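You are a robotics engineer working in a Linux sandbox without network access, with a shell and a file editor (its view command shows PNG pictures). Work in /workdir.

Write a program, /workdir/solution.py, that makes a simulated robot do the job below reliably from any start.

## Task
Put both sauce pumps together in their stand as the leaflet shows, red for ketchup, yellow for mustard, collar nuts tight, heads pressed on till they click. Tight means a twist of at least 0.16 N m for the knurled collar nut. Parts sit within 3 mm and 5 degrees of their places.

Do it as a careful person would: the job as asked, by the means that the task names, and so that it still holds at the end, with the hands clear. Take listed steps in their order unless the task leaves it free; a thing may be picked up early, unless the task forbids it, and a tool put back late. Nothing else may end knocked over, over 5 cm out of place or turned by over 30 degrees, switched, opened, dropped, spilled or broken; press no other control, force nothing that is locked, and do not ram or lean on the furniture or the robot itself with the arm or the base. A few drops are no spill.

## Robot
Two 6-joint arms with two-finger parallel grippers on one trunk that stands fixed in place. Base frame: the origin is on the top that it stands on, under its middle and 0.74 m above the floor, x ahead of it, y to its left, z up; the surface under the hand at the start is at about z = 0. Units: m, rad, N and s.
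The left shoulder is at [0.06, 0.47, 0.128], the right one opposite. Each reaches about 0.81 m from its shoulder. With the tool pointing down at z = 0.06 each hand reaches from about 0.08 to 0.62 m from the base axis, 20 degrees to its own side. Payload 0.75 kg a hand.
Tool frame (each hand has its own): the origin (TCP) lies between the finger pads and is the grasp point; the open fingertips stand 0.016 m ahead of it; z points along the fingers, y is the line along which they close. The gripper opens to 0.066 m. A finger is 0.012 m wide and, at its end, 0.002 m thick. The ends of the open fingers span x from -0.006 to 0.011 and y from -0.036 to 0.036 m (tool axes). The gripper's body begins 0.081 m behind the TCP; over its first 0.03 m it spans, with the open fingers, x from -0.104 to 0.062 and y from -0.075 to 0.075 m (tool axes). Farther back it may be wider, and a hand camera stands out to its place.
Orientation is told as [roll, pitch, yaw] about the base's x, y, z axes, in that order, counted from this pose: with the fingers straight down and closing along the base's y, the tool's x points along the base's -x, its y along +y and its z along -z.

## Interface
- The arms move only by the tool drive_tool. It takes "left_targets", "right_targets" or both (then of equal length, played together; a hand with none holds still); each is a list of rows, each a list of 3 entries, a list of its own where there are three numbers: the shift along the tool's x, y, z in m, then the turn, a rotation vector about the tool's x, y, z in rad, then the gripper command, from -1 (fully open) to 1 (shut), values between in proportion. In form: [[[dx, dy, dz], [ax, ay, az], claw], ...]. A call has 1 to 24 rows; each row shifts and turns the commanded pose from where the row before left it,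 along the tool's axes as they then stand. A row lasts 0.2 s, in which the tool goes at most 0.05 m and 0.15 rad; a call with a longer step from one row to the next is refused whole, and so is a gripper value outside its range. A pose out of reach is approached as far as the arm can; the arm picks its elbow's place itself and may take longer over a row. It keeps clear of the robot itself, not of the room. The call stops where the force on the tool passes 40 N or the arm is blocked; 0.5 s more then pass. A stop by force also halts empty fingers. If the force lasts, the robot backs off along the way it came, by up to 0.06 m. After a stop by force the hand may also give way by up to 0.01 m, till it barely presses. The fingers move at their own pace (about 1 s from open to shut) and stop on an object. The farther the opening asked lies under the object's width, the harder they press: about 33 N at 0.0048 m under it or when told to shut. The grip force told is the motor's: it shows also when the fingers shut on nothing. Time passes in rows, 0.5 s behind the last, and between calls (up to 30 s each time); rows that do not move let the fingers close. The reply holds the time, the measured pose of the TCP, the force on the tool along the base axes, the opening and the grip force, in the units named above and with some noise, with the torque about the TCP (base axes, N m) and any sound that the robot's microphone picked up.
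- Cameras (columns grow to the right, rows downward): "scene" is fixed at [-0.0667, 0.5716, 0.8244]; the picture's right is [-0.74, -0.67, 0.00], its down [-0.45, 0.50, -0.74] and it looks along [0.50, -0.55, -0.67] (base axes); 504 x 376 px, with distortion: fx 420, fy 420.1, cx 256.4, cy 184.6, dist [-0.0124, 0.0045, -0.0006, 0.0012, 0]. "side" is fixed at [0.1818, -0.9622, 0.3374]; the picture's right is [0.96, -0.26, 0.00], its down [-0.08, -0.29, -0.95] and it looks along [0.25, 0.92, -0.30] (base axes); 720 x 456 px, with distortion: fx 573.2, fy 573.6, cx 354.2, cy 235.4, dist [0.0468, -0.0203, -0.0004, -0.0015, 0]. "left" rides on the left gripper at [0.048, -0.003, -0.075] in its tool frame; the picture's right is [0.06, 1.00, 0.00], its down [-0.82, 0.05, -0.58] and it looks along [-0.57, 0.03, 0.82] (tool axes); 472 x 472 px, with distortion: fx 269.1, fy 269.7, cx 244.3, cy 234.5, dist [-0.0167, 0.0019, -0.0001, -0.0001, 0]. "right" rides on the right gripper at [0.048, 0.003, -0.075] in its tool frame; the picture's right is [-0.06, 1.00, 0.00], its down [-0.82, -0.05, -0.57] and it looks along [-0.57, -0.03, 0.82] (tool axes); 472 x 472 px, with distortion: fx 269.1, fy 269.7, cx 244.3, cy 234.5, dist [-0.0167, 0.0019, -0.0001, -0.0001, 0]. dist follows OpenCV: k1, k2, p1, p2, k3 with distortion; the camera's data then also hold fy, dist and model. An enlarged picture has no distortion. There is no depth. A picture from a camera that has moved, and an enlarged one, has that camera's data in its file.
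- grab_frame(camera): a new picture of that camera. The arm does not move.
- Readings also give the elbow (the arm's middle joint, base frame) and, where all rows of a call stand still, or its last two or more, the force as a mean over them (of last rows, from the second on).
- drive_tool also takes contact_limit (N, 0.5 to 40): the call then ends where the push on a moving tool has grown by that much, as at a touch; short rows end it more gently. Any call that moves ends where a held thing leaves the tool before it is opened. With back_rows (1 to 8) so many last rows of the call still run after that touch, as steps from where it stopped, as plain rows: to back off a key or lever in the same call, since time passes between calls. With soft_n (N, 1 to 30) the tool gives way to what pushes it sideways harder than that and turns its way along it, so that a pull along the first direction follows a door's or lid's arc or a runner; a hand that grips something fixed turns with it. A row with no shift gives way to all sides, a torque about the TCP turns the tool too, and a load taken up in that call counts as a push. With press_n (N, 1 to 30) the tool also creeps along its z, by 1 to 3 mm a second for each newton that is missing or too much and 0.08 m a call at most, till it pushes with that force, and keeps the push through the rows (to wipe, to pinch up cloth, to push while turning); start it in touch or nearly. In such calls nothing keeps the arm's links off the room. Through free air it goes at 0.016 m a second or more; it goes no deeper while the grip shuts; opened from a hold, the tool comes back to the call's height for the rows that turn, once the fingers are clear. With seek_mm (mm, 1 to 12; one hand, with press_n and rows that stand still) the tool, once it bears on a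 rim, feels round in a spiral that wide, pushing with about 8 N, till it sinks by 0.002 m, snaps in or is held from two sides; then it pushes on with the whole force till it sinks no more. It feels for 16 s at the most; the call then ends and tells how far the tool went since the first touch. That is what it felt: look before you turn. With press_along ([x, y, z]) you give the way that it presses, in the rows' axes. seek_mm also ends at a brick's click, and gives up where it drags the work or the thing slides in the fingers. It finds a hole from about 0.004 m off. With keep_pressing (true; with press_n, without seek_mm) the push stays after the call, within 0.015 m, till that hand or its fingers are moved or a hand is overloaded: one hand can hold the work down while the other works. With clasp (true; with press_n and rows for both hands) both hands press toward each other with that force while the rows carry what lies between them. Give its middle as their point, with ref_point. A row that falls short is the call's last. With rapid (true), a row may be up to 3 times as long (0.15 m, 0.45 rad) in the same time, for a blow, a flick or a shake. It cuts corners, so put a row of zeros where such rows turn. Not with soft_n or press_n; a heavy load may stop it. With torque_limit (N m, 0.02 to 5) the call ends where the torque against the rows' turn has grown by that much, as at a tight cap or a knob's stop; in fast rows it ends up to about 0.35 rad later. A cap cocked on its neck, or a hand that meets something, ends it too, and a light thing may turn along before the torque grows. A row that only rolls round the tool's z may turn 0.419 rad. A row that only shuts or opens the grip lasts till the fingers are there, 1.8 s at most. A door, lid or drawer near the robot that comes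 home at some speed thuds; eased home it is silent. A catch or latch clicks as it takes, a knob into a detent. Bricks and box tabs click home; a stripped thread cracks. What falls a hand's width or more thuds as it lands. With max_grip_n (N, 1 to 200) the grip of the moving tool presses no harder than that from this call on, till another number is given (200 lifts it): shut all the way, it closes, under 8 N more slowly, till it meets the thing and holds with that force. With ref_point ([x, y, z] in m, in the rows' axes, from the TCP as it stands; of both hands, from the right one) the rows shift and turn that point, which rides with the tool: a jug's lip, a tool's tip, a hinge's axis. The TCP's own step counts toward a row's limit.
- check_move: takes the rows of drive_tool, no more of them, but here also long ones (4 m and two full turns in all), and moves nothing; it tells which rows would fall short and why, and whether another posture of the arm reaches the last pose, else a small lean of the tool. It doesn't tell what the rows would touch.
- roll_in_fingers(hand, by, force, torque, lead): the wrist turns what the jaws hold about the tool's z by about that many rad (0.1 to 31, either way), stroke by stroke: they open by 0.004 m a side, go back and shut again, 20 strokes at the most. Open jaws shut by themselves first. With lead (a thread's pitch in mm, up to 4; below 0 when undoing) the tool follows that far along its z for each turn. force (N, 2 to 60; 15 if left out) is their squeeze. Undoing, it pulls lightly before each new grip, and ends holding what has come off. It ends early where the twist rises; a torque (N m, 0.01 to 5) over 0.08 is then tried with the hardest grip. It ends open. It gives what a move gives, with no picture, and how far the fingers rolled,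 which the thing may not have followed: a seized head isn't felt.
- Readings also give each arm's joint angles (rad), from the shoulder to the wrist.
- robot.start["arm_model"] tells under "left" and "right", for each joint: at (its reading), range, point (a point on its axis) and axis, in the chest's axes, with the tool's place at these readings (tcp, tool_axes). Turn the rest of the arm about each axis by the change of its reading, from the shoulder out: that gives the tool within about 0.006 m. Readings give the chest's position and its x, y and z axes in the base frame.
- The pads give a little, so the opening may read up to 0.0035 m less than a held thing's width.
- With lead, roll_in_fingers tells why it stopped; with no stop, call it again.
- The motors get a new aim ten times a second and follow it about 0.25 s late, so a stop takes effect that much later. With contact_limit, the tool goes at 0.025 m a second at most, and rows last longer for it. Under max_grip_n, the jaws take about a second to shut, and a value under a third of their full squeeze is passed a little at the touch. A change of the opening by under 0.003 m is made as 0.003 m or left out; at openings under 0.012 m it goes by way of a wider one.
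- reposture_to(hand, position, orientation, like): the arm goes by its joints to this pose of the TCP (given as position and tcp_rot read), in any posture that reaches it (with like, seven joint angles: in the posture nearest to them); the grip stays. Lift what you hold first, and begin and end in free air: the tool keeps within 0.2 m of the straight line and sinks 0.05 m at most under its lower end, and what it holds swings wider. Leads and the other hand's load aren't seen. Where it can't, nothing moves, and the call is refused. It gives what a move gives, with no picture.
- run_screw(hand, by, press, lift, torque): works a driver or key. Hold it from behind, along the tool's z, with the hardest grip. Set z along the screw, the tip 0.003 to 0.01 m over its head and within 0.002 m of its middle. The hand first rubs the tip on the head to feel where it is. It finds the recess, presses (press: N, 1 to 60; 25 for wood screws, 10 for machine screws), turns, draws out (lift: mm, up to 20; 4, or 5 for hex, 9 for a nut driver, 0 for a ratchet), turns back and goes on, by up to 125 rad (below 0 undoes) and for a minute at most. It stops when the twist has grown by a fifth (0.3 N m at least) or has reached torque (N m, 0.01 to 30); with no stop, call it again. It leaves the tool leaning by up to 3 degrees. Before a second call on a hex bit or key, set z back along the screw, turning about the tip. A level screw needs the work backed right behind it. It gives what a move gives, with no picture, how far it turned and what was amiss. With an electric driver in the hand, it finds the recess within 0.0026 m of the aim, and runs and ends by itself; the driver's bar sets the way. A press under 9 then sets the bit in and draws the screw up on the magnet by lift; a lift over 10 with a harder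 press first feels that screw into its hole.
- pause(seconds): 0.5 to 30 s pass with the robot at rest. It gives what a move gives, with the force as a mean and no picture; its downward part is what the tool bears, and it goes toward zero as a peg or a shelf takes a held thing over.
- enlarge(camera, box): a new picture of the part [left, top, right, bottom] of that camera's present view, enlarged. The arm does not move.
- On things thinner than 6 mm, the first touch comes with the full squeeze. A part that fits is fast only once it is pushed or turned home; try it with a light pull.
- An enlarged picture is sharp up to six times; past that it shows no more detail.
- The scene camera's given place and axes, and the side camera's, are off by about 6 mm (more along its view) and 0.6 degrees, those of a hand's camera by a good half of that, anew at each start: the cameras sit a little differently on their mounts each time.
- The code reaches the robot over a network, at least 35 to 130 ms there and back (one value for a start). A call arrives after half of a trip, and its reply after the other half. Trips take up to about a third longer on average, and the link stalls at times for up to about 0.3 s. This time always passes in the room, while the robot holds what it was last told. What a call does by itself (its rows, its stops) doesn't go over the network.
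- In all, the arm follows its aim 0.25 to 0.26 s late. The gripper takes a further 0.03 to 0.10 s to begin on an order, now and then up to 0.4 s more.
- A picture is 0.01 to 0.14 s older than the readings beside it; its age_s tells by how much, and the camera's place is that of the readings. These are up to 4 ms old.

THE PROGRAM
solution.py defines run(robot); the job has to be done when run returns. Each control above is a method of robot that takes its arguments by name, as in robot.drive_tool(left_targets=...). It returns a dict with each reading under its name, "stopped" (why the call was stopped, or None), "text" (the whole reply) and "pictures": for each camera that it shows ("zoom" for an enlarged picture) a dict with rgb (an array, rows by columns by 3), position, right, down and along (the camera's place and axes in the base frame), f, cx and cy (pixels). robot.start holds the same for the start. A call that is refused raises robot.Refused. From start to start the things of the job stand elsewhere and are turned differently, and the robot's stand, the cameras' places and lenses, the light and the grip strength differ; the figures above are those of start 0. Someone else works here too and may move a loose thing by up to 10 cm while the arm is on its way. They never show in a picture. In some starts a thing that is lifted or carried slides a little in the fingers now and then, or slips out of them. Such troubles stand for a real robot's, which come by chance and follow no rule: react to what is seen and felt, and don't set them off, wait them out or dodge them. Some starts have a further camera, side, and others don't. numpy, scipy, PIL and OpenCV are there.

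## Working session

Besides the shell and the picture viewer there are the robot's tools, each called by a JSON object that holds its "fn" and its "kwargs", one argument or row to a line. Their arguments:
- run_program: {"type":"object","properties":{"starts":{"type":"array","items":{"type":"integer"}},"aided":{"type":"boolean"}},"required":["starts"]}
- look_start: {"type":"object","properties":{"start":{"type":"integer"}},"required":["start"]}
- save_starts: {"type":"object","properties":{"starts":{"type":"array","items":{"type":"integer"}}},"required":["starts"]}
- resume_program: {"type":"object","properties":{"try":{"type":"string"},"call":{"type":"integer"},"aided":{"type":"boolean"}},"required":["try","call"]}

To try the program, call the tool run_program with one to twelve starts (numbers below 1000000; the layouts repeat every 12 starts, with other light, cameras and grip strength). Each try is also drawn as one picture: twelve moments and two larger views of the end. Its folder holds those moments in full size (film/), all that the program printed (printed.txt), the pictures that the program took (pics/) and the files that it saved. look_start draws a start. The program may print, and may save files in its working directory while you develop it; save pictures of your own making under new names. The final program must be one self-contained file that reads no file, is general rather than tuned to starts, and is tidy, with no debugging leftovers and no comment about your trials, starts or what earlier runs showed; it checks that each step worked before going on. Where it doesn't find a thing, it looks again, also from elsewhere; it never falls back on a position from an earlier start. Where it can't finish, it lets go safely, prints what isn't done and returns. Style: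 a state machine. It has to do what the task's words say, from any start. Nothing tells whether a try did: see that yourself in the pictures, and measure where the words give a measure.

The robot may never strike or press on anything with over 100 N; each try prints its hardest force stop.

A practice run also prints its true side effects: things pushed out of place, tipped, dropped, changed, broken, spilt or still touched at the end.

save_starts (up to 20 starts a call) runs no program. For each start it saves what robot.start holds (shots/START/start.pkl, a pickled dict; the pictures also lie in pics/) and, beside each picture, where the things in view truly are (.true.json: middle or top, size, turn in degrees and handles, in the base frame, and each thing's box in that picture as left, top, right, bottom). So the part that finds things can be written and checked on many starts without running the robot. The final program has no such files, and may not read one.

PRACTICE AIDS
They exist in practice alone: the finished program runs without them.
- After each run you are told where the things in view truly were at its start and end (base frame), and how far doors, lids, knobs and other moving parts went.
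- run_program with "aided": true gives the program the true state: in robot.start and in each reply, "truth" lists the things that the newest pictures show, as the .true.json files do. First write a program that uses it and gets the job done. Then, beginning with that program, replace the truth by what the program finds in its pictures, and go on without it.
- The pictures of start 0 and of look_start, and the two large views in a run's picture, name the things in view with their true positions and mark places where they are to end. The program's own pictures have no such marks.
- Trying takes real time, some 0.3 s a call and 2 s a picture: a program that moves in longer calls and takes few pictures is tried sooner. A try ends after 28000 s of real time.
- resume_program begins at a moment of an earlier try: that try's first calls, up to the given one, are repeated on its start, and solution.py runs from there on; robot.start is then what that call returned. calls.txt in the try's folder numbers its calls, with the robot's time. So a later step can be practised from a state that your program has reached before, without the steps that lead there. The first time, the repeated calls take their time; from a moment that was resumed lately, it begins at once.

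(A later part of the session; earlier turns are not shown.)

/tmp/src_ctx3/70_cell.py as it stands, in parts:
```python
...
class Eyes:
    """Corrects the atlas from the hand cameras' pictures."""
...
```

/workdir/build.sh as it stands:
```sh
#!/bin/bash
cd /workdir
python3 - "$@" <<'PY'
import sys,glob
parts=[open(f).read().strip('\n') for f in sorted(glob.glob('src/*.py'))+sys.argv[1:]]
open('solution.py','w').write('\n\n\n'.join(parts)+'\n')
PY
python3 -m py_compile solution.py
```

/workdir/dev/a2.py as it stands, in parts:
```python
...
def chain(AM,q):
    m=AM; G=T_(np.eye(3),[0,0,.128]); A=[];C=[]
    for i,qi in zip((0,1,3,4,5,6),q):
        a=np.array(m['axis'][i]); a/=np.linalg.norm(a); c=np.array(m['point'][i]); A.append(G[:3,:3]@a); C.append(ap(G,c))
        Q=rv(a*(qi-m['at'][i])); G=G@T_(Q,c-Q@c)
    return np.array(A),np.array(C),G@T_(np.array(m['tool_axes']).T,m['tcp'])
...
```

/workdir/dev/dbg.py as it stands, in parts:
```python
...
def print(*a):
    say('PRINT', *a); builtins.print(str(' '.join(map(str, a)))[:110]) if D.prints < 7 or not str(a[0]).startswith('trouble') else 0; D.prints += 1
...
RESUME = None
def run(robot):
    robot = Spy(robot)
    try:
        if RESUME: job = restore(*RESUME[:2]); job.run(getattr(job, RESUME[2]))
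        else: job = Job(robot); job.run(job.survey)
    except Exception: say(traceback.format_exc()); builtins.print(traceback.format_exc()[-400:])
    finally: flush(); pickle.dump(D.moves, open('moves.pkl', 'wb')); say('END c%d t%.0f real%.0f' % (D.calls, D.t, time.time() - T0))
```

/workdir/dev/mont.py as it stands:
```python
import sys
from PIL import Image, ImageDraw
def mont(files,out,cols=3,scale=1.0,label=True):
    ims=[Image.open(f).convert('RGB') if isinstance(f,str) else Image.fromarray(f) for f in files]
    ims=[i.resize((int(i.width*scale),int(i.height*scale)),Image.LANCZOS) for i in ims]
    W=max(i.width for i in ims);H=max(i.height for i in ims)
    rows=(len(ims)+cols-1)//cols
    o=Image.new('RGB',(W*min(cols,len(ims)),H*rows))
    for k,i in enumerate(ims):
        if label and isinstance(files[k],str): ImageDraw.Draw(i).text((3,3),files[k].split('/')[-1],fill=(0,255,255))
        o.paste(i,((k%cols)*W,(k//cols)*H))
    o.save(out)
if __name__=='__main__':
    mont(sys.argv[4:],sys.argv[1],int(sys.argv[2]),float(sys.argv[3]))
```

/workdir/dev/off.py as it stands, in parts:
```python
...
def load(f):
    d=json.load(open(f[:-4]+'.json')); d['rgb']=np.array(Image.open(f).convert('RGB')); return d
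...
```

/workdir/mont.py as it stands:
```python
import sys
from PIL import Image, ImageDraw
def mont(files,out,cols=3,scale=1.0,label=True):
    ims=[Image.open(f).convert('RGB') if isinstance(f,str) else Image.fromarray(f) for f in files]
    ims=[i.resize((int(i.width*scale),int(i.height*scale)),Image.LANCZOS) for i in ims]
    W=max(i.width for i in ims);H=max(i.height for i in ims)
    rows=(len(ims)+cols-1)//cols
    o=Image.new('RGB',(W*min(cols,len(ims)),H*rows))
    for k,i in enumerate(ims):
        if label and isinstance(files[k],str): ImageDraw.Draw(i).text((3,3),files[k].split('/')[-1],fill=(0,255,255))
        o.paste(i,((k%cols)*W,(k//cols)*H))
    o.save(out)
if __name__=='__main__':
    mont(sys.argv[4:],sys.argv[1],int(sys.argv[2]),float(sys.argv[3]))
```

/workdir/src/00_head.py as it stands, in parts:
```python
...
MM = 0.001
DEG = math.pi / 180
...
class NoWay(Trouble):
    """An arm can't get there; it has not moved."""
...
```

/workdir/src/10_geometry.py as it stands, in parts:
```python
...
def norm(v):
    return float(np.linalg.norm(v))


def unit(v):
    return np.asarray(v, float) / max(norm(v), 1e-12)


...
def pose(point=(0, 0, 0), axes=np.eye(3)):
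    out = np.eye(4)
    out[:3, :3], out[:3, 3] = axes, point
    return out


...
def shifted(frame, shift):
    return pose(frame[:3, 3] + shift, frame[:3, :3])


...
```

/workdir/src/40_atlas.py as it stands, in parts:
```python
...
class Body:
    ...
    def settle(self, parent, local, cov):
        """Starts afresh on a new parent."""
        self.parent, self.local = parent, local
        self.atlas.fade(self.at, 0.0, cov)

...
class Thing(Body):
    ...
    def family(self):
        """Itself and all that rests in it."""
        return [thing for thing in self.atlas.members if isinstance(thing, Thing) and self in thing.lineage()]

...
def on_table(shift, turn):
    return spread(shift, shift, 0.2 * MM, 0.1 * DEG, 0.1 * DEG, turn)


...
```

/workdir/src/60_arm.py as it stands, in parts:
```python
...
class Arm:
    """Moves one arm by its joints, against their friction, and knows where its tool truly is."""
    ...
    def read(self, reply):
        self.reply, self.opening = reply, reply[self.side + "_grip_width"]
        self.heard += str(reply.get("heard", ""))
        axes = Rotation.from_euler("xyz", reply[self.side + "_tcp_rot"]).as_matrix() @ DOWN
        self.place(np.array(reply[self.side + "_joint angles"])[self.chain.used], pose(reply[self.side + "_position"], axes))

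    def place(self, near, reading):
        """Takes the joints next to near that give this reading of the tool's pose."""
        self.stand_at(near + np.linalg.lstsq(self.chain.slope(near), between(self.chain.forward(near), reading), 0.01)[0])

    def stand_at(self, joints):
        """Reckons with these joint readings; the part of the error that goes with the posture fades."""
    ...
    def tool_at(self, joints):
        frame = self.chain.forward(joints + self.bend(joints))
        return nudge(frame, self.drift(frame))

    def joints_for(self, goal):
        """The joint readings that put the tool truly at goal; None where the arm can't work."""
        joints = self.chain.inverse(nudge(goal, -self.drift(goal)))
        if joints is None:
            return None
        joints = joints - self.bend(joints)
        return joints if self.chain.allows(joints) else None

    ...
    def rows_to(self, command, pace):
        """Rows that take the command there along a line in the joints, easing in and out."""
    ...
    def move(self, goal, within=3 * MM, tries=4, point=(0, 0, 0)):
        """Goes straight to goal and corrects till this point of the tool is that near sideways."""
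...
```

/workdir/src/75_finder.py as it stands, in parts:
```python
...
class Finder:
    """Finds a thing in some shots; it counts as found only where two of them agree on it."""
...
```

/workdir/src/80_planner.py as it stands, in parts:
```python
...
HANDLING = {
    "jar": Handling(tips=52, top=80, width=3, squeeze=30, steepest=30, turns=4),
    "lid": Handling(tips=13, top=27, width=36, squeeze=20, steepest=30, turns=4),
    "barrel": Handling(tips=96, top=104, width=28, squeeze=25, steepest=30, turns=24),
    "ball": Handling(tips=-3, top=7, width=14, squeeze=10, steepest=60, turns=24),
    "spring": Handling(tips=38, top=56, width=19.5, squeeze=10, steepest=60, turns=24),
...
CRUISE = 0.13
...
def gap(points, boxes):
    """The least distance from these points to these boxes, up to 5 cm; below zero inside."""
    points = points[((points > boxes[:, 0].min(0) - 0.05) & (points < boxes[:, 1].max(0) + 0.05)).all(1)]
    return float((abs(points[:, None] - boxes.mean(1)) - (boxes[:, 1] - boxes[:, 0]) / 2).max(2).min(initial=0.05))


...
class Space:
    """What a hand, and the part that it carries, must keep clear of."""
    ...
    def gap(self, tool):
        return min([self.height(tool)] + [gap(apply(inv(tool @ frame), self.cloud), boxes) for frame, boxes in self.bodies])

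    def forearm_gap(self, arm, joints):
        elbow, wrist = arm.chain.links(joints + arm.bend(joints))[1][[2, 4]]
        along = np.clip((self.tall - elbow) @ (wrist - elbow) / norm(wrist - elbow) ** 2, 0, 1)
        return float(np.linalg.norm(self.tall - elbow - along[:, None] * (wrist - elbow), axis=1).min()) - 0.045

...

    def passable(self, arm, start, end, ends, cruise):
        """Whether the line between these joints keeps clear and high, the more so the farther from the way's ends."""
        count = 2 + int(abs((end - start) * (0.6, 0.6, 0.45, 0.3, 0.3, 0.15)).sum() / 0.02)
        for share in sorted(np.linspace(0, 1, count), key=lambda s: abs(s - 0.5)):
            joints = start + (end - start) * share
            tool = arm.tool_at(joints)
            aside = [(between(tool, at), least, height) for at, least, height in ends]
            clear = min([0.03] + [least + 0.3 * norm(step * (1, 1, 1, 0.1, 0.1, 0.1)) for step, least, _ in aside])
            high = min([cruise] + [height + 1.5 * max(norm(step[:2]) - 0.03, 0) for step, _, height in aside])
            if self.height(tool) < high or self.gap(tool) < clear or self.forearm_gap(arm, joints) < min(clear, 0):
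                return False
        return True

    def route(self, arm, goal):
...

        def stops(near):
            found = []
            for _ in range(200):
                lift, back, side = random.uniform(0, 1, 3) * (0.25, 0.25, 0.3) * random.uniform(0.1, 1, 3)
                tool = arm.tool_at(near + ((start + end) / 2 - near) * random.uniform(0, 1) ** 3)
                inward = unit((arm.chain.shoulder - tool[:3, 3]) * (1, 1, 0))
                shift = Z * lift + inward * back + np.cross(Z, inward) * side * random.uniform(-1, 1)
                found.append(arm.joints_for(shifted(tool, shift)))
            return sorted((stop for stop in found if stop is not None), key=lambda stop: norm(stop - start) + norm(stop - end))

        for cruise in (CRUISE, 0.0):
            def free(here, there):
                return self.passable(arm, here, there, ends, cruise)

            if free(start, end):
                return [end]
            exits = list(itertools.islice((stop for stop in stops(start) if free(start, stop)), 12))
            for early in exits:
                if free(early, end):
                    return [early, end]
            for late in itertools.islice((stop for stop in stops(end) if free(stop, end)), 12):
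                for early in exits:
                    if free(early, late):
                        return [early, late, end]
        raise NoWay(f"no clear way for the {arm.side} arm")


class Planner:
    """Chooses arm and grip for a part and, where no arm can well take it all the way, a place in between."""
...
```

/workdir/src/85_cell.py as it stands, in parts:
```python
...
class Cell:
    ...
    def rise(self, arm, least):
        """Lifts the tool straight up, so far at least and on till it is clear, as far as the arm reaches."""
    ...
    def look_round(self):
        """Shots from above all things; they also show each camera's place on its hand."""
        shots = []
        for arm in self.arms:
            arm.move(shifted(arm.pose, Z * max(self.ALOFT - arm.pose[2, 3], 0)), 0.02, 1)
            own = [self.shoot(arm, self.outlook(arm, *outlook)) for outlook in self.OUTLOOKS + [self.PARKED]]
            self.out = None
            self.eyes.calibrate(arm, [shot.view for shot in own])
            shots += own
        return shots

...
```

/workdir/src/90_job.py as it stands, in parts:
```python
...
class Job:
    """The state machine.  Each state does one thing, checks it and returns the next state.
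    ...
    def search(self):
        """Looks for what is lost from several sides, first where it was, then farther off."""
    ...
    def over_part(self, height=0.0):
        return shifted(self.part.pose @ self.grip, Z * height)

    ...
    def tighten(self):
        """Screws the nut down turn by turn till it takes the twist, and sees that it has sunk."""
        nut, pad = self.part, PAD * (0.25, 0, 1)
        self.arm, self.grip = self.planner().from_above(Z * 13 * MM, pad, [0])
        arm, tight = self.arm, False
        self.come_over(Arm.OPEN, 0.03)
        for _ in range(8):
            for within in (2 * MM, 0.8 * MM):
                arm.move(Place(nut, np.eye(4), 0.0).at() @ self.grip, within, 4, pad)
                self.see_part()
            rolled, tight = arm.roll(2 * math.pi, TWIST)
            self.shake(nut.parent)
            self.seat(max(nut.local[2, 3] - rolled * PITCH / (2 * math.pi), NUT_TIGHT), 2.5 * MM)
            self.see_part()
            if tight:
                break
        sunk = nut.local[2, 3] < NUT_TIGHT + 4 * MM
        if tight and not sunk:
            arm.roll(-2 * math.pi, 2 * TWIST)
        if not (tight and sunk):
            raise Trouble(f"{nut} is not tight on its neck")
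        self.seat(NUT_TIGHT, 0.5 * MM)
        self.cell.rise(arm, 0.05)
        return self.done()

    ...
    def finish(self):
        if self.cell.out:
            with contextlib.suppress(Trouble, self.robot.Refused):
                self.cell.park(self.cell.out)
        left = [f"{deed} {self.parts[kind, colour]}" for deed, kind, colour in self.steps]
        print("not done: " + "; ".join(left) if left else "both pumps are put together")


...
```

```bash
cd /workdir && cat > dev/dry.py <<'E'
# dry run of the state machine with an ideal robot and no vision
exec(open('/workdir/dev/off.py').read())
class Ideal(Fake):
    Refused=KeyError
    def drive_tool(s,**k): return {}
    def roll_in_fingers(s,**k): return {}
def call(self,rows,**o):
    for r in rows: assert norm(r[0])<.0501 and norm(r[1])<.1501,r
    Ideal.rows+=len(rows); self.opening=(1-self.claw)/2*self.OPEN
def drive(self,path,pace=.02,learn=0):
    for q in path: self.call(self.rows_to(q,pace)); self.stand_at(q)
Arm.call=call; Arm.drive=drive; Arm.picture=lambda s,b=None:None
Arm.lower=lambda s,goal,*a:s.move(goal,1e-4)
Arm.roll=lambda s,a,t:(20,True)
def push(s,f): s.heard='snap'; return 5
Arm.push=push
_shut=Arm.shut
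def shut(s,f): _shut(s,f); s.opening=HANDLING[job.part.kind].width*MM
Arm.shut=shut
Eyes.look=lambda s,arm,things,frame=None:{t:.9 for t in things}
Eyes.calibrate=lambda *a:True
def find(s,thing,shots,near=None):
    p=[p for k,c,p in LAY if k==thing.kind and c==thing.colour][0]; thing.settle(None,p,on_table(.001,.01)); s.eyes.things+=thing.family(); return True
Finder.find=find
_r=Job.reach
def reach(s):
    OUT.append('%s%s:%s%.0f%s'%(s.part.colour[0],s.part.kind[:3],s.arm.side[0].upper(),math.acos(np.clip(-s.over_part()[2,2],-1,1))/DEG,'' if s.place.guide else '>%s'%np.round(s.place.mouth[:2,3]*100).astype(int))); return _r(s)
Job.reach=reach
_fa=Planner.from_above
def fa(s,*a):
    r=_fa(s,*a); OUT.append('(%s%.0f)'%(r[0].side[0].upper(),math.acos(np.clip(-r[1][2,2],-1,1))/DEG)); return r
Planner.from_above=fa
for n in map(int,sys.argv[1].split(',')):
    LAY=pickle.load(open(f'/workdir/dev/lay{n}.pkl','rb')); OUT=[]; Ideal.rows=0; t0=time.process_time()
    job=Job(Ideal(n)); job.run(job.survey); print(n,'cpu %.0f rows %d'%(time.process_time()-t0,Ideal.rows),' '.join(OUT),flush=True)
E
timeout 500 python3 dev/dry.py 0
```

```text
trouble: the fingers don't hold the red pump's lidTraceback (most recent call last):
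  File "/workdir/dev/dry.py", line 35, in <module>
    job=Job(Ideal(n)); job.run(job.survey); print(n,'cpu %.0f rows %d'%(time.process_time()-t0,Ideal.rows),' '.join(OUT),flush=True)
                       ~~~~~~~^^^^^^^^^^^^
  File "<string>", line 1609, in run
  File "<string>", line 1662, in search
  File "<string>", line 1662, in <genexpr>
  File "<string>", line 1199, in recheck
  File "<string>", line 1186, in attempt
  File "<string>", line 1199, in <lambda>
  File "<string>", line 1178, in votes
  File "<string>", line 1176, in shown
  File "<string>", line 964, in visible
AttributeError: 'NoneType' object has no attribute 'shows'
```

```bash
cd /workdir && sed -i 's/self.opening=(1-self.claw)\/2\*self.OPEN/self.opening=(1-self.claw)\/2*self.OPEN if self.claw<1 else self.opening/' dev/dry.py && (timeout 570 python3 dev/dry.py 0,1,2,3,4,5 > /tmp/o2.txt 2>&1 & timeout 570 python3 dev/dry.py 6,7,8,9,10,11 > /tmp/o7.txt 2>&1; wait); cut -c1-400 /tmp/o2.txt /tmp/o7.txt | head -70
```

```text
trouble: no clear way for the right arm
trouble: no clear way for the right arm
both pumps are put together
0 cpu 47 rows 1702 rjar:R10 yjar:R0 rlid:R0 ylid:R0 rbar:L0>[25  3] rbar:R10 ybar:R0 rbal:R40 ybal:R0 rspr:L30 yspr:R0 rpis:L40 ypis:R0 rnut:L30 (R0) ynut:R0 ynut:R0 (R0) rhea:R30 rhea:R30 (R10) yhea:R0 (R0)
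trouble: no clear way for the right arm
trouble: no clear way for the right arm
both pumps are put together
1 cpu 46 rows 1608 rjar:R10 yjar:R0 rlid:R0 ylid:R0 rbar:L10>[23  0] rbar:R0 ybar:R0 rbal:R40 ybal:R0 rspr:L50 yspr:R0 rpis:R40 ypis:R0 rnut:R30 (R0) ynut:R0 ynut:R0 (R0) rhea:R20 rhea:R20 (R0) yhea:R0 (R0)
trouble: the left arm can't reach there
trouble: the left arm can't reach there
trouble: the left arm can't reach there
trouble: the left arm can't reach there
trouble: the left arm can't reach there
trouble: the left arm can't reach there
trouble: the left arm can't reach there
trouble: the left arm can't reach there
trouble: the left arm can't reach there
trouble: the left arm can't reach there
not done: set in the red pump's jar; set in the yellow pump's jar; set in the red pump's lid; set in the yellow pump's lid; set in the red pump's barrel; set in the yellow pump's barrel; set in the red pump's ball; set in the yellow pump's ball; set in the red pump's spring; set in the yellow pump's spring; set in the red pump's piston; set in the yellow pump's piston; set in the red pump's nut; t
2 cpu 2 rows 691 
trouble: the left arm can't reach there
trouble: the left arm can't reach there
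trouble: the left arm can't reach there
trouble: the left arm can't reach there
trouble: the left arm can't reach there
trouble: the left arm can't reach there
trouble: the left arm can't reach there
trouble: the left arm can't reach there
trouble: the left arm can't reach there
trouble: the left arm can't reach there
not done: set in the red pump's jar; set in the yellow pump's jar; set in the red pump's lid; set in the yellow pump's lid; set in the red pump's barrel; set in the yellow pump's barrel; set in the red pump's ball; set in the yellow pump's ball; set in the red pump's spring; set in the yellow pump's spring; set in the red pump's piston; set in the yellow pump's piston; set in the red pump's nut; t
3 cpu 2 rows 695 
trouble: no clear way for the right arm
trouble: no clear way for the right arm
both pumps are put together
4 cpu 44 rows 1582 rjar:R0 yjar:R0 rlid:R0 ylid:R0 rbar:L0>[25  0] rbar:R0 ybar:R0 rbal:R30 ybal:R0 rspr:L40 yspr:R0 rpis:R30 ypis:R0 rnut:R20 (R0) ynut:R0 ynut:R0 (R0) rhea:R20 rhea:R20 (R0) yhea:R0 (R0)
trouble: no clear way for the right arm
trouble: no clear way for the right arm
both pumps are put together
5 cpu 41 rows 1510 rjar:R0 yjar:R0 rlid:R0 ylid:R0 rbar:L0>[18 -2] rbar:R0 ybar:R0 rbal:R40 ybal:R0 rspr:L40 yspr:R0 rpis:R40 ypis:R0 rnut:R30 (R0) ynut:R0 ynut:R0 (R0) rhea:R0 rhea:R0 (R0) yhea:R0 (R0)
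trouble: the left arm can't reach there
trouble: the left arm can't reach there
trouble: the left arm can't reach there
trouble: the left arm can't reach there
trouble: the left arm can't reach there
trouble: the left arm can't reach there
trouble: the left arm can't reach there
trouble: the left arm can't reach there
trouble: the left arm can't reach there
trouble: the left arm can't reach there
not done: set in the red pump's jar; set in the yellow pump's jar; set in the red pump's lid; set in the yellow pump's lid; set in the red pump's barrel; set in the yellow pump's barrel; set in the red pump's ball; set in the yellow pump's ball; set in the red pump's spring; set in the yellow pump's spring; set in the red pump's piston; set in the yellow pump's piston; set in the red pump's nut; t
6 cpu 2 rows 694 
trouble: no clear way for the right arm
trouble: no clear way for the right arm
both pumps are put together
7 cpu 48 rows 1455 rjar:R0 yjar:R0 rlid:R0 ylid:R0 rbar:L10>[23  0] rbar:R0 ybar:R0 rbal:R10 ybal:R0 rspr:R20 yspr:R0 rpis:R20 ypis:R0 rnut:R30 (R0) ynut:R0 ynut:R0 (R0) rhea:R0 rhea:R0 (R0) yhea:R0 (R0)
trouble: the left arm can't reach there
trouble: the left arm can't reach there
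trouble: the left arm can't reach there
trouble: the left arm can't reach there
trouble: the left arm can't reach there
trouble: the left arm can't reach there
trouble: the left arm can't reach there
trouble: the left arm can't reach there
trouble: the left arm can't reach there
trouble: the left arm can't reach there
not done: set in the red pump's jar; set in the yellow pump's jar; set in the red pump's lid; set in the yellow pump's lid; set in the red pump's barrel; set in the yellow pump's barrel; set in the red pump's ball; set in the yellow pump's ball; set in the red pump's spring; set in the yellow pump's spring; set in the red pump's piston; set in the yellow pump's piston; set in the red pump's nut; t
8 cpu 2 rows 699 
trouble: no clear way for the right arm
trouble: no clear way for the right arm
```

```bash
cd /workdir && python3 - <<'E'
def sub(f,a,b):
    s=open(f).read(); assert a in s,(f,a); open(f,'w').write(s.replace(a,b))
sub('src/85_cell.py',"arm.move(shifted(arm.pose, Z * max(self.ALOFT - arm.pose[2, 3], 0)), 0.02, 1)","self.rise(arm, self.ALOFT - arm.pose[2, 3])")
sub('src/80_planner.py',"def passable(self, arm, start, end, ends, cruise):","def passable(self, arm, start, end, ends, cruise, margin):")
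sub('src/80_planner.py',"clear = min([0.03] +","clear = min([margin] +")
sub('src/80_planner.py',"for cruise in (CRUISE, 0.0):","for cruise, margin in ((CRUISE, 0.03), (0.0, 0.025), (0.0, 0.012)):")
sub('src/80_planner.py',"ends, cruise)\n","ends, cruise, margin)\n")
sub('src/90_job.py',"self.cell.rise(arm, 0.05)","self.cell.rise(arm, 0.08)")
sub('src/90_job.py','''        left = [f"{deed} {self.parts[kind, colour]}" for deed, kind, colour in self.steps]
        print("not done: " + "; ".join(left) if left''','''        left = [f"{deed} {colour} {kind}" for deed, kind, colour in self.steps]
        print("not done: " + ", ".join(left) if left''')
E
(timeout 570 python3 dev/dry.py 0,1,2,3,4,5 > /tmp/o2.txt 2>&1 & timeout 570 python3 dev/dry.py 6,7,8,9,10,11 > /tmp/o7.txt 2>&1; wait); cut -c1-300 /tmp/o2.txt /tmp/o7.txt | grep -v "^both" | uniq -c | sed 's/ y[a-z]*:R0//g;s/ (R0)//g'| head -50
```

```text
      1 0 cpu 34 rows 1689 rjar:R10 rlid:R0 rbar:L0>[25  3] rbar:R10 rbal:R40 rspr:L30 rpis:L40 rnut:L30 rhea:R30 (R10)
      1 1 cpu 36 rows 1595 rjar:R10 rlid:R0 rbar:L10>[23  0] rbar:R0 rbal:R40 rspr:L50 rpis:R40 rnut:R30 rhea:R20
      1 2 cpu 35 rows 1546 rjar:R0 rlid:R0 rbar:L0>[20 -2] rbar:R0 rbal:R30 rspr:L40 rpis:R30 rnut:R30 rhea:R0
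     10 trouble: no clear way for the left arm
      1 not done: set in red lid, set in yellow lid, set in red barrel, set in yellow barrel, set in red ball, set in yellow ball, set in red spring, set in yellow spring, set in red piston, set in yellow piston, set in red nut, tighten red nut, set in yellow nut, tighten yellow nut, set in red head, press 
      1 3 cpu 49 rows 490 rjar:L0 rlid:L0
      1 4 cpu 34 rows 1567 rjar:R0 rlid:R0 rbar:L0>[25  0] rbar:R0 rbal:R30 rspr:L40 rpis:R30 rnut:R20 rhea:R20
      1 5 cpu 36 rows 1500 rjar:R0 rlid:R0 rbar:L0>[18 -2] rbar:R0 rbal:R40 rspr:L40 rpis:R40 rnut:R30 rhea:R0
      1 6 cpu 36 rows 1428 rjar:R0 rlid:R0 rbar:L10>[20  0] rbar:R0 rbal:R10 rspr:R30 rpis:R20 rnut:R30 rhea:R10
      1 7 cpu 36 rows 1442 rjar:R0 rlid:R0 rbar:L10>[23  0] rbar:R0 rbal:R10 rspr:R20 rpis:R20 rnut:R30 rhea:R0
      1 8 cpu 37 rows 1600 rjar:R10 rlid:R0 rbar:L0>[25  0] rbar:R10 rbal:L20 rspr:L40 rpis:R40 rnut:R30 rhea:R30 (R10)
      1 9 cpu 42 rows 1654 rjar:R0 rlid:R0 rbar:L0>[20 -2] rbar:R0 rbal:R30 rspr:L0>[25 -2] rspr:R0 rpis:R30 rnut:R30 rhea:R10
      1 10 cpu 35 rows 1510 rjar:R10 rlid:R0 rbar:L20>[18  0] rbar:R0 rbal:R10 rspr:R30 rpis:R20 rnut:R30 rhea:R20
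      1 11 cpu 33 rows 1650 rjar:R20 rlid:R0 rbar:L30 rbal:L20 rspr:L30 rpis:L30 rnut:L30 rhea:R20 (R10)
```

```bash
cd /workdir
cat > /tmp/d.py <<'E'
import sys; sys.argv=['x','3']
src=open('/workdir/dev/dry.py').read()
head,tail=src.split("for n in map(int")
exec(head)
_route=Space.route
def route(s,arm,goal):
    try: return _route(s,arm,goal)
    except NoWay:
        e=arm.joints_for(goal); print('from',arm.pose[:3,3]*1e3,arm.joints,'to',goal[:3,3]*1e3,e,'gaps',s.gap(arm.pose)*1e3,s.gap(goal)*1e3,'fore',s.forearm_gap(arm,arm.joints)*1e3,s.forearm_gap(arm,e)*1e3,arm.held)
        print([(str(t),t.pose[:2,3]*1e3) for t in job.cell.things if t.parent is None]); raise SystemExit
Space.route=route
exec("for n in map(int"+tail)
E
timeout 300 python3 /tmp/d.py
```

```text
from [-78.3 137.   69. ] [2.  0.1 2.  0.  1.1 0.1] to [164.9  19.8 157.3] [1.3 0.4 1.3 0.  1.5 0.1] gaps 34.068719052292934 40.003618115585226 fore 83.74177324654102 91.16678392519124 the red pump's lid
[('the stand', array([164.8,  -6.1])), ('the leaflet', array([312.2, -59.6])), ("the red pump's rack", array([230.6, 244.3])), ("the yellow pump's rack", array([ 233.1, -276.9])), ("the red pump's head", array([-26.4, 273.8])), ("the yellow pump's head", array([  89.1, -315.5])), ("the yellow pump's lid", array([  -5. , -210.2])), ("the yellow pump's nut", array([ 151.4, -334.7])), ("the red pump's nut", array([126.6, 281.8]))]
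```

```bash
cd /workdir && python3 - <<'E'
s=open('src/80_planner.py').read()
i=s.index('        def stops(near):'); j=s.index('        raise NoWay(f"no clear way')
s=s[:i]+'''        def stops(near):
            for _ in range(120):
                lift, back, side = random.uniform(0, 1, 3) * (0.25, 0.25, 0.2) * random.uniform(0.3, 1, 3)
                tool = arm.tool_at(near + ((start + end) / 2 - near) * random.uniform(0, 1) ** 2)
                inward = unit((arm.chain.shoulder - tool[:3, 3]) * (1, 1, 0))
                stop = arm.joints_for(shifted(tool, Z * lift + inward * back + np.cross(Z, inward) * side * random.uniform(-1, 1)))
                if stop is not None:
                    yield stop

        def length(way):
            return sum(norm(there - here) for here, there in zip([start, *way], way))

        def free(here, there):
            key = id(here), id(there), cruise, margin
            if key not in tested:
                tested[key] = self.passable(arm, here, there, ends, cruise, margin)
            return tested[key]

        early, late, tested = list(stops(start)), list(stops(end)), {}
        ways = [[end]] + [[stop, end] for stop in early + late] + [[a, b, end] for a in early[:40] for b in late[:40]]
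        ways.sort(key=lambda way: length(way) + 0.3 * len(way))
        for cruise, margin in ((CRUISE, 0.03), (0.0, 0.025), (0.0, 0.012)):
            for way in ways:
                legs = list(zip([start, *way], way))
                if all(free(*leg) for leg in [legs[0], legs[-1], *legs[1:-1]]):
                    return way
'''+s[j:]
open('src/80_planner.py','w').write(s)
E
(timeout 570 python3 dev/dry.py 3,0 > /tmp/o2.txt 2>&1 & timeout 570 python3 dev/dry.py 9,11 > /tmp/o7.txt 2>&1; wait); cut -c1-300 /tmp/o2.txt /tmp/o7.txt | grep -v "^both" | uniq -c | sed 's/ y[a-z]*:R0//g;s/ (R0)//g'| head -50; ./build.sh dev/dbg.py
```

```text
      1 3 cpu 47 rows 1838 rjar:L0 rlid:L0 rbar:L0 rbal:L0 rspr:L0 rpis:L0 rnut:L0 (L0) rhea:L0 (L0)
      1 0 cpu 39 rows 1705 rjar:R10 rlid:R0 rbar:L0>[25  3] rbar:R10 rbal:R40 rspr:L30 rpis:L40 rnut:L30 rhea:R30 (R10)
      1 9 cpu 38 rows 1657 rjar:R0 rlid:R0 rbar:L0>[20 -2] rbar:R0 rbal:R30 rspr:L0>[25 -2] rspr:R0 rpis:R30 rnut:R30 rhea:R10
      1 11 cpu 39 rows 1667 rjar:R20 rlid:R0 rbar:L30 rbal:L20 rspr:L30 rpis:L30 rnut:L30 rhea:R20 (R10)
```

{"fn": "run_program", "kwargs": {
  "starts": [0,1,2,3,4,5],
  "aided": true
}}

```text
start 0: the program ran to its end; ended at 904 s after 663 calls; force stops 0; side effects: none; picture: runs/019_start0/film.png
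truly, at the start (base frame, m): pump stand middle [0.375, -0.144, 0.021], turned -85.0 degrees; sauce jar middle [0.378, 0.032, 0.04], turned -84.0 degrees; jar lid middle [0.213, 0.03, 0.014], turned -100.0 degrees; pump barrel middle [0.508, 0.196, 0.057], turned -85.0 degrees; valve ball middle [0.52, 0.056, 0.022], turned -85.0 degrees; pump spring middle [0.512, 0.146, 0.033], turned -85.0 degrees; red piston middle [0.516, 0.1, 0.049], turned -85.0 degrees; sauce jar middle [0.391, -0.323, 0.04], turned -77.0 degrees; jar lid middle [0.191, -0.341, 0.014], turned -76.0 degrees; pump barrel middle [0.502, -0.486, 0.057], turned -89.0 degrees; valve ball middle [0.498, -0.346, 0.022], turned -89.0 degrees; pump spring middle [0.501, -0.436, 0.033], turned -89.0 degrees; yellow piston middle [0.5, -0.39, 0.049], turned -89.0 degrees; knurled collar nut middle [0.366, 0.139, 0.013], turned -64.0 degrees; red pump head middle [0.2, 0.165, 0.012], turned -80.0 degrees; knurled collar nut middle [0.365, -0.489, 0.013], turned -108.0 degrees
truly, at the end (base frame, m): pump stand middle [0.375, -0.144, 0.021], turned -85.0 degrees; sauce jar middle [0.379, -0.088, 0.049], turned -85.0 degrees; jar lid middle [0.379, -0.089, 0.096], turned -85.0 degrees; pump barrel middle [0.379, -0.09, 0.071], turned 173.0 degrees; valve ball middle [0.379, -0.09, 0.029], turned -70.0 degrees; pump spring middle [0.378, -0.09, 0.051], turned -116.0 degrees; red piston middle [0.306, -0.008, 0.044], turned 161.0 degrees; sauce jar middle [0.391, -0.199, 0.049], turned -85.0 degrees; jar lid middle [0.391, -0.199, 0.096], turned -85.0 degrees; pump barrel middle [0.392, -0.199, 0.071], turned -24.0 degrees; valve ball middle [0.392, -0.199, 0.029], turned 146.0 degrees; pump spring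 middle [0.391, -0.199, 0.051], turned 36.0 degrees; yellow piston middle [0.498, -0.39, 0.049], turned -89.0 degrees; knurled collar nut middle [0.366, 0.139, 0.013], turned -64.0 degrees; red pump head middle [0.2, 0.165, 0.012], turned -80.0 degrees; knurled collar nut middle [0.365, -0.489, 0.013], turned -108.0 degrees
trouble: the yellow pump's lid stays too high
trouble: the red pump's ball is not where it was
trouble: the red pump's ball is not where it was
trouble: the red pump's ball is not where it was
trouble: the red pump's ball is not where it was
trouble: the red pump's piston stays too high
trouble: the red pump's piston stays too high
not done: set in red piston, set in yellow piston, set in red nut, tighten red nut, set in yellow nut, tighten

start 1: the program ran to its end; ended at 844 s after 501 calls; force stops 0; side effects: none; picture: runs/019_start1/film.png
truly, at the start (base frame, m): pump stand middle [0.403, -0.186, 0.021], turned -73.0 degrees; sauce jar middle [0.368, 0.013, 0.04], turned -92.0 degrees; jar lid middle [0.21, -0.014, 0.014], turned -93.0 degrees; pump barrel middle [0.479, 0.161, 0.057], turned -79.0 degrees; valve ball middle [0.507, 0.024, 0.022], turned -79.0 degrees; pump spring middle [0.489, 0.112, 0.033], turned -79.0 degrees; red piston middle [0.498, 0.067, 0.049], turned -79.0 degrees; sauce jar middle [0.396, -0.389, 0.04], turned -73.0 degrees; jar lid middle [0.233, -0.291, 0.014], turned -67.0 degrees; pump barrel middle [0.559, -0.531, 0.057], turned -68.0 degrees; valve ball middle [0.507, -0.401, 0.022], turned -68.0 degrees; pump spring middle [0.54, -0.485, 0.033], turned -68.0 degrees; yellow piston middle [0.523, -0.442, 0.049], turned -68.0 degrees; knurled collar nut middle [0.359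, 0.106, 0.013], turned -79.0 degrees; red pump head middle [0.241, 0.131, 0.012], turned -60.0 degrees; knurled collar nut middle [0.428, -0.523, 0.013], turned -104.0 degrees
truly, at the end (base frame, m): pump stand middle [0.403, -0.186, 0.021], turned -73.0 degrees; sauce jar middle [0.396, -0.129, 0.049], turned -163.0 degrees; jar lid middle [0.396, -0.128, 0.096], turned -163.0 degrees; pump barrel middle [0.397, -0.128, 0.071], turned -103.0 degrees; valve ball middle [0.507, 0.024, 0.022], turned -78.0 degrees; pump spring middle [0.489, 0.113, 0.033], turned -78.0 degrees; red piston middle [0.498, 0.068, 0.049], turned -78.0 degrees; sauce jar middle [0.43, -0.236, 0.049], turned -73.0 degrees; jar lid middle [0.43, -0.235, 0.096], turned -72.0 degrees; pump barrel middle [0.431, -0.235, 0.071], turned -24.0 degrees; valve ball middle [0.506, -0.401, 0.022], turned -68.0 degrees; pump spring middle [0.54, -0.485, 0.033], turned -68.0 degrees; yellow piston middle [0.523, -0.442, 0.049], turned -68.0 degrees; knurled collar nut middle [0.359, 0.106, 0.013], turned -79.0 degrees; red pump head middle [0.241, 0.131, 0.012], turned -60.0 degrees; knurled collar nut middle [0.428, -0.523, 0.013], turned -104.0 degrees
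trouble: the red pump's lid is not where it was
trouble: the yellow pump's lid stays too high
trouble: the yellow pump's lid stays too high
trouble: the red pump's ball is not where it was
trouble: the red pump's ball is not where it was
trouble: the red pump's ball is not where it was
trouble: the red pump's ball is not where it was
not done: set in red ball, set in yellow ball, set in red spring, set in yellow spring, set in red piston, set

start 2: the program ran to its end; ended at 731 s after 572 calls; force stops 0; side effects: none; picture: runs/019_start2/film.png
truly, at the start (base frame, m): pump stand middle [0.329, -0.189, 0.021], turned -109.0 degrees; sauce jar middle [0.325, 0.005, 0.04], turned -97.0 degrees; jar lid middle [0.139, -0.062, 0.014], turned -93.0 degrees; pump barrel middle [0.418, 0.129, 0.057], turned -72.0 degrees; valve ball middle [0.462, -0.004, 0.022], turned -72.0 degrees; pump spring middle [0.434, 0.081, 0.033], turned -72.0 degrees; red piston middle [0.448, 0.038, 0.049], turned -72.0 degrees; sauce jar middle [0.369, -0.379, 0.04], turned -78.0 degrees; jar lid middle [0.156, -0.292, 0.014], turned -75.0 degrees; pump barrel middle [0.481, -0.534, 0.057], turned -93.0 degrees; valve ball middle [0.489, -0.394, 0.022], turned -93.0 degrees; pump spring middle [0.484, -0.484, 0.033], turned -93.0 degrees; yellow piston middle [0.486, -0.438, 0.049], turned -93.0 degrees; knurled collar nut middle [0.33, 0.138, 0.013], turned -78.0 degrees; red pump head middle [0.116, 0.062, 0.012], turned -112.0 degrees; knurled collar nut middle [0.329, -0.554, 0.013], turned -111.0 degrees
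truly, at the end (base frame, m): pump stand middle [0.329, -0.189, 0.021], turned -109.0 degrees; sauce jar middle [0.357, -0.139, 0.049], turned -109.0 degrees; jar lid middle [0.358, -0.138, 0.096], turned -109.0 degrees; pump barrel middle [0.358, -0.137, 0.071], turned -123.0 degrees; valve ball middle [0.358, -0.137, 0.029], turned 144.0 degrees; pump spring middle [0.357, -0.138, 0.051], turned -100.0 degrees; red piston middle [0.229, -0.023, 0.044], turned -66.0 degrees; sauce jar middle [0.321, -0.245, 0.049], turned -19.0 degrees; jar lid middle [0.322, -0.244, 0.096], turned -109.0 degrees; pump barrel middle [0.322, -0.244, 0.071], turned -19.0 degrees; valve ball middle [0.322, -0.244, 0.029], turned -132.0 degrees; pump spring middle [0.322, -0.244, 0.051], turned 56.0 degrees; yellow piston middle [0.484, -0.438, 0.049], turned -94.0 degrees; knurled collar nut middle [0.33, 0.138, 0.013], turned -78.0 degrees; red pump head middle [0.116, 0.062, 0.012], turned -112.0 degrees; knurled collar nut middle [0.329, -0.554, 0.013], turned -111.0 degrees
trouble: the right arm was stopped: stopped in row 6 (right hand): the held thing left the tool; the commanded
trouble: the stand is not where it was
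trouble: the stand is not where it was
trouble: the stand is not where it was
trouble: the stand is not where it was
trouble: the stand is not where it was
trouble: the stand is not where it was
not done: set in red piston, set in yellow piston, set in red nut, tighten red nut, set in yellow nut, tighten

start 3: the program ran to its end; ended at 421 s after 344 calls; force stops 0; side effects: none; picture: runs/019_start3/film.png
truly, at the start (base frame, m): pump stand middle [0.163, -0.008, 0.021], turned -68.0 degrees; sauce jar middle [0.12, 0.179, 0.04], turned -97.0 degrees; jar lid middle [-0.083, 0.132, 0.014], turned -108.0 degrees; pump barrel middle [0.218, 0.309, 0.057], turned -84.0 degrees; valve ball middle [0.232, 0.169, 0.022], turned -84.0 degrees; pump spring middle [0.223, 0.259, 0.033], turned -84.0 degrees; red piston middle [0.227, 0.213, 0.049], turned -84.0 degrees; sauce jar middle [0.125, -0.217, 0.04], turned -96.0 degrees; jar lid middle [-0.005, -0.213, 0.014], turned -113.0 degrees; pump barrel middle [0.241, -0.342, 0.057], turned -84.0 degrees; valve ball middle [0.226, -0.203, 0.022], turned -84.0 degrees; pump spring middle [0.236, -0.293, 0.033], turned -84.0 degrees; yellow piston middle [0.231, -0.247, 0.049], turned -84.0 degrees; knurled collar nut middle [0.12, 0.279, 0.013], turned -66.0 degrees; red pump head middle [-0.051, 0.258, 0.012], turned -58.0 degrees; knurled collar nut middle [0.153, -0.336, 0.013], turned -74.0 degrees
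truly, at the end (base frame, m): pump stand middle [0.163, -0.008, 0.021], turned -68.0 degrees; sauce jar middle [0.15, 0.047, 0.049], turned -68.0 degrees; jar lid middle [-0.003, 0.176, 0.014], turned -158.0 degrees; pump barrel middle [0.218, 0.309, 0.057], turned -84.0 degrees; valve ball middle [0.232, 0.169, 0.022], turned -84.0 degrees; pump spring middle [0.223, 0.259, 0.033], turned -84.0 degrees; red piston middle [0.227, 0.213, 0.049], turned -84.0 degrees; sauce jar middle [0.192, -0.055, 0.049], turned -68.0 degrees; jar lid middle [-0.005, -0.213, 0.014], turned -113.0 degrees; pump barrel middle [0.241, -0.342, 0.057], turned -84.0 degrees; valve ball middle [0.226, -0.203, 0.022], turned -84.0 degrees; pump spring middle [0.236, -0.293, 0.033], turned -84.0 degrees; yellow piston middle [0.231, -0.247, 0.049], turned -84.0 degrees; knurled collar nut middle [0.12, 0.279, 0.013], turned -66.0 degrees; red pump head middle [-0.051, 0.258, 0.012], turned -58.0 degrees; knurled collar nut middle [0.153, -0.336, 0.013], turned -74.0 degrees
trouble: the red pump's jar stays too high
trouble: the red pump's lid stays too high
trouble: the red pump's lid stays too high
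trouble: the red pump's lid stays too high
trouble: the red pump's lid stays too high
trouble: the red pump's lid stays too high
trouble: the red pump's lid stays too high
not done: set in red lid, set in yellow lid, set in red barrel, set in yellow barrel, set in red ball, set in

start 4: the program ran to its end; ended at 845 s after 684 calls; force stops 0; side effects: none; picture: runs/019_start4/film.png
truly, at the start (base frame, m): pump stand middle [0.302, -0.199, 0.021], turned -77.0 degrees; sauce jar middle [0.343, -0.02, 0.04], turned -92.0 degrees; jar lid middle [0.213, 0.011, 0.014], turned -96.0 degrees; pump barrel middle [0.454, 0.135, 0.057], turned -80.0 degrees; valve ball middle [0.479, -0.003, 0.022], turned -80.0 degrees; pump spring middle [0.463, 0.086, 0.033], turned -80.0 degrees; red piston middle [0.471, 0.041, 0.049], turned -80.0 degrees; sauce jar middle [0.354, -0.405, 0.04], turned -115.0 degrees; jar lid middle [0.235, -0.409, 0.014], turned -92.0 degrees; pump barrel middle [0.472, -0.544, 0.057], turned -79.0 degrees; valve ball middle [0.446, -0.406, 0.022], turned -79.0 degrees; pump spring middle [0.463, -0.494, 0.033], turned -79.0 degrees; yellow piston middle [0.455, -0.449, 0.049], turned -79.0 degrees; knurled collar nut middle [0.332, 0.11, 0.013], turned -103.0 degrees; red pump head middle [0.224, 0.122, 0.012], turned -72.0 degrees; knurled collar nut middle [0.343, -0.536, 0.013], turned -111.0 degrees
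truly, at the end (base frame, m): pump stand middle [0.302, -0.199, 0.021], turned -77.0 degrees; sauce jar middle [0.299, -0.141, 0.049], turned -77.0 degrees; jar lid middle [0.3, -0.14, 0.096], turned -77.0 degrees; pump barrel middle [0.3, -0.14, 0.071], turned -107.0 degrees; valve ball middle [0.3, -0.14, 0.029], turned -152.0 degrees; pump spring middle [0.299, -0.139, 0.051], turned -99.0 degrees; red piston middle [0.299, -0.139, 0.123], turned -77.0 degrees; sauce jar middle [0.325, -0.25, 0.049], turned -77.0 degrees; jar lid middle [0.326, -0.251, 0.096], turned -77.0 degrees; pump barrel middle [0.315, -0.013, 0.015], turned 76.0 degrees; valve ball middle [0.302, -0.01, 0.012], turned 146.0 degrees; pump spring middle [0.333, -0.018, 0.014], turned 78.0 degrees; yellow piston middle [0.246, 0.002, 0.017], turned 81.0 degrees; knurled collar nut middle [0.332, 0.11, 0.013], turned -103.0 degrees; red pump head middle [0.224, 0.122, 0.012], turned -72.0 degrees; knurled collar nut middle [0.343, -0.536, 0.013], turned -111.0 degrees
trouble: the red pump's jar is not where it was
trouble: the red pump's barrel stays too high
trouble: the yellow pump's piston stays too high
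trouble: the yellow pump's piston stays too high
trouble: the yellow pump's piston stays too high
trouble: the yellow pump's piston stays too high
trouble: the stand is not where it was
not done: set in yellow piston, set in red nut, tighten red nut, set in yellow nut, tighten yellow nut, set in

start 5: the program ran to its end; ended at 456 s after 291 calls; force stops 0; side effects: none; picture: runs/019_start5/film.png
truly, at the start (base frame, m): pump stand middle [0.326, -0.21, 0.021], turned -72.0 degrees; sauce jar middle [0.339, 0.009, 0.04], turned -92.0 degrees; jar lid middle [0.132, -0.052, 0.014], turned -86.0 degrees; pump barrel middle [0.427, 0.148, 0.057], turned -66.0 degrees; valve ball middle [0.482, 0.02, 0.022], turned -66.0 degrees; pump spring middle [0.447, 0.102, 0.033], turned -66.0 degrees; red piston middle [0.465, 0.06, 0.049], turned -66.0 degrees; sauce jar middle [0.366, -0.405, 0.04], turned -86.0 degrees; jar lid middle [0.164, -0.31, 0.014], turned -90.0 degrees; pump barrel middle [0.459, -0.518, 0.057], turned -95.0 degrees; valve ball middle [0.471, -0.378, 0.022], turned -95.0 degrees; pump spring middle [0.463, -0.468, 0.033], turned -95.0 degrees; yellow piston middle [0.467, -0.422, 0.049], turned -95.0 degrees; knurled collar nut middle [0.339, 0.104, 0.013], turned -96.0 degrees; red pump head middle [0.194, 0.046, 0.012], turned -113.0 degrees; knurled collar nut middle [0.365, -0.525, 0.013], turned -126.0 degrees
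truly, at the end (base frame, m): pump stand middle [0.326, -0.21, 0.021], turned -72.0 degrees; sauce jar middle [0.31, 0.024, 0.04], turned -161.0 degrees; jar lid middle [0.132, -0.052, 0.014], turned -86.0 degrees; pump barrel middle [0.427, 0.148, 0.057], turned -66.0 degrees; valve ball middle [0.482, 0.02, 0.022], turned -66.0 degrees; pump spring middle [0.447, 0.102, 0.033], turned -66.0 degrees; red piston middle [0.465, 0.06, 0.049], turned -66.0 degrees; sauce jar middle [0.366, -0.405, 0.04], turned -86.0 degrees; jar lid middle [0.164, -0.31, 0.014], turned -90.0 degrees; pump barrel middle [0.459, -0.518, 0.057], turned -95.0 degrees; valve ball middle [0.471, -0.378, 0.022], turned -95.0 degrees; pump spring middle [0.463, -0.468, 0.033], turned -95.0 degrees; yellow piston middle [0.467, -0.422, 0.049], turned -95.0 degrees; knurled collar nut middle [0.339, 0.104, 0.013], turned -96.0 degrees; red pump head middle [0.194, 0.046, 0.012], turned -113.0 degrees; knurled collar nut middle [0.365, -0.525, 0.013], turned -126.0 degrees
trouble: the red pump's jar stays too high
trouble: the red pump's jar doesn't show in the fingers
trouble: the stand is not where it was
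trouble: the stand is not where it was
trouble: the stand is not where it was
trouble: the stand is not where it was
trouble: the stand is not where it was
not done: set in red jar, set in yellow jar, set in red lid, set in yellow lid, set in red barrel, set in yell
```

```bash
cd /workdir
cat > dev/lg.sh <<'E'
#!/bin/bash
# lg.sh run from to [pattern-to-drop]: log lines between calls
python3 - "$@" <<'PY'
import sys,re
run,a,b=sys.argv[1],int(sys.argv[2]),int(sys.argv[3]); drop=sys.argv[4] if len(sys.argv)>4 else None
c=0
for l in open(f'/workdir/runs/{run}/log.txt'):
    m=re.search(r'\bc(\d+)\b',l)
    if m: c=int(m.group(1))
    if a<=c<=b and not (drop and re.search(drop,l)):
        l=re.sub(r' +',' ',l.rstrip()).replace('[ ','[').replace(' ]',']').replace('. ',' ').replace('.]',']').replace("the ","").replace(" pump's","")
        print(re.sub(r' t\d+ real\d+ cpu\d+','',l)[:200])
PY
E
chmod +x dev/lg.sh; for n in 0 1 2 3 4 5; do echo "== $n $(tail -1 runs/019_start$n/log.txt)"; awk '/^STATE/{s=$2" "$3} /^PRINT trouble/{print s, $0}' runs/019_start$n/log.txt | sed "s/PRINT trouble: the//; s/pump's //; s/ is not where it was/ LOST/; s/ stays too high/ HIGH/" | cut -c1-60 | tr '\n' ';'; echo; done
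```

```text
== 0 END c663 t904 real1369
lower c158  yellow lid HIGH;reach c316  red ball LOST;reach c329  red ball LOST;reach c345  red ball LOST;reach c361  red ball LOST;lower c535  red piston HIGH;lower c554  red piston HIGH;lower c589  red piston HIGH;carry c598  stand LOST;carry c607  stand LOST;carry c615  stand LOST;carry c623  stand LOST;carry c631  stand LOST;carry c639  stand LOST;carry c647  stand LOST;
== 1 END c501 t844 real1035
reach c128  red lid LOST;lower c194  yellow lid HIGH;lower c209  yellow lid HIGH;reach c349  red ball LOST;reach c363  red ball LOST;reach c379  red ball LOST;reach c395  red ball LOST;reach c411  red ball LOST;reach c427  red ball LOST;reach c443  red ball LOST;reach c459  red ball LOST;reach c475  red ball LOST;reach c491  red ball LOST;
== 2 END c572 t731 real1045
carry c170  right arm was stopped: stopped in row 6 (right h;carry c476  stand LOST;carry c485  stand LOST;carry c494  stand LOST;carry c503  stand LOST;carry c512  stand LOST;carry c521  stand LOST;carry c530  stand LOST;carry c539  stand LOST;carry c548  stand LOST;carry c557  stand LOST;
== 3 END c344 t421 real672
lower c52  red jar HIGH;lower c152  red lid HIGH;lower c173  red lid HIGH;lower c196  red lid HIGH;lower c215  red lid HIGH;lower c237  red lid HIGH;lower c250  red lid HIGH;lower c266  red lid HIGH;lower c280  red lid HIGH;lower c306  red lid HIGH;lower c326  red lid HIGH;
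== 4 END c684 t845 real1703
reach c30  red jar LOST;lower c252  red barrel HIGH;lower c536  yellow piston HIGH;lower c555  yellow piston HIGH;lower c577  yellow piston HIGH;lower c600  yellow piston HIGH;carry c610  stand LOST;carry c619  stand LOST;carry c628  stand LOST;carry c637  stand LOST;carry c646  stand LOST;carry c655  stand LOST;
== 5 END c291 t456 real716
lower c53  red jar HIGH;lower c67  red jar doesn't show in the fingers;line_up c80  stand LOST;line_up c109  stand LOST;carry c136  stand LOST;line_up c164  stand LOST;line_up c194  stand LOST;line_up c224  stand LOST;carry c251  stand LOST;carry c276  stand LOST;
```

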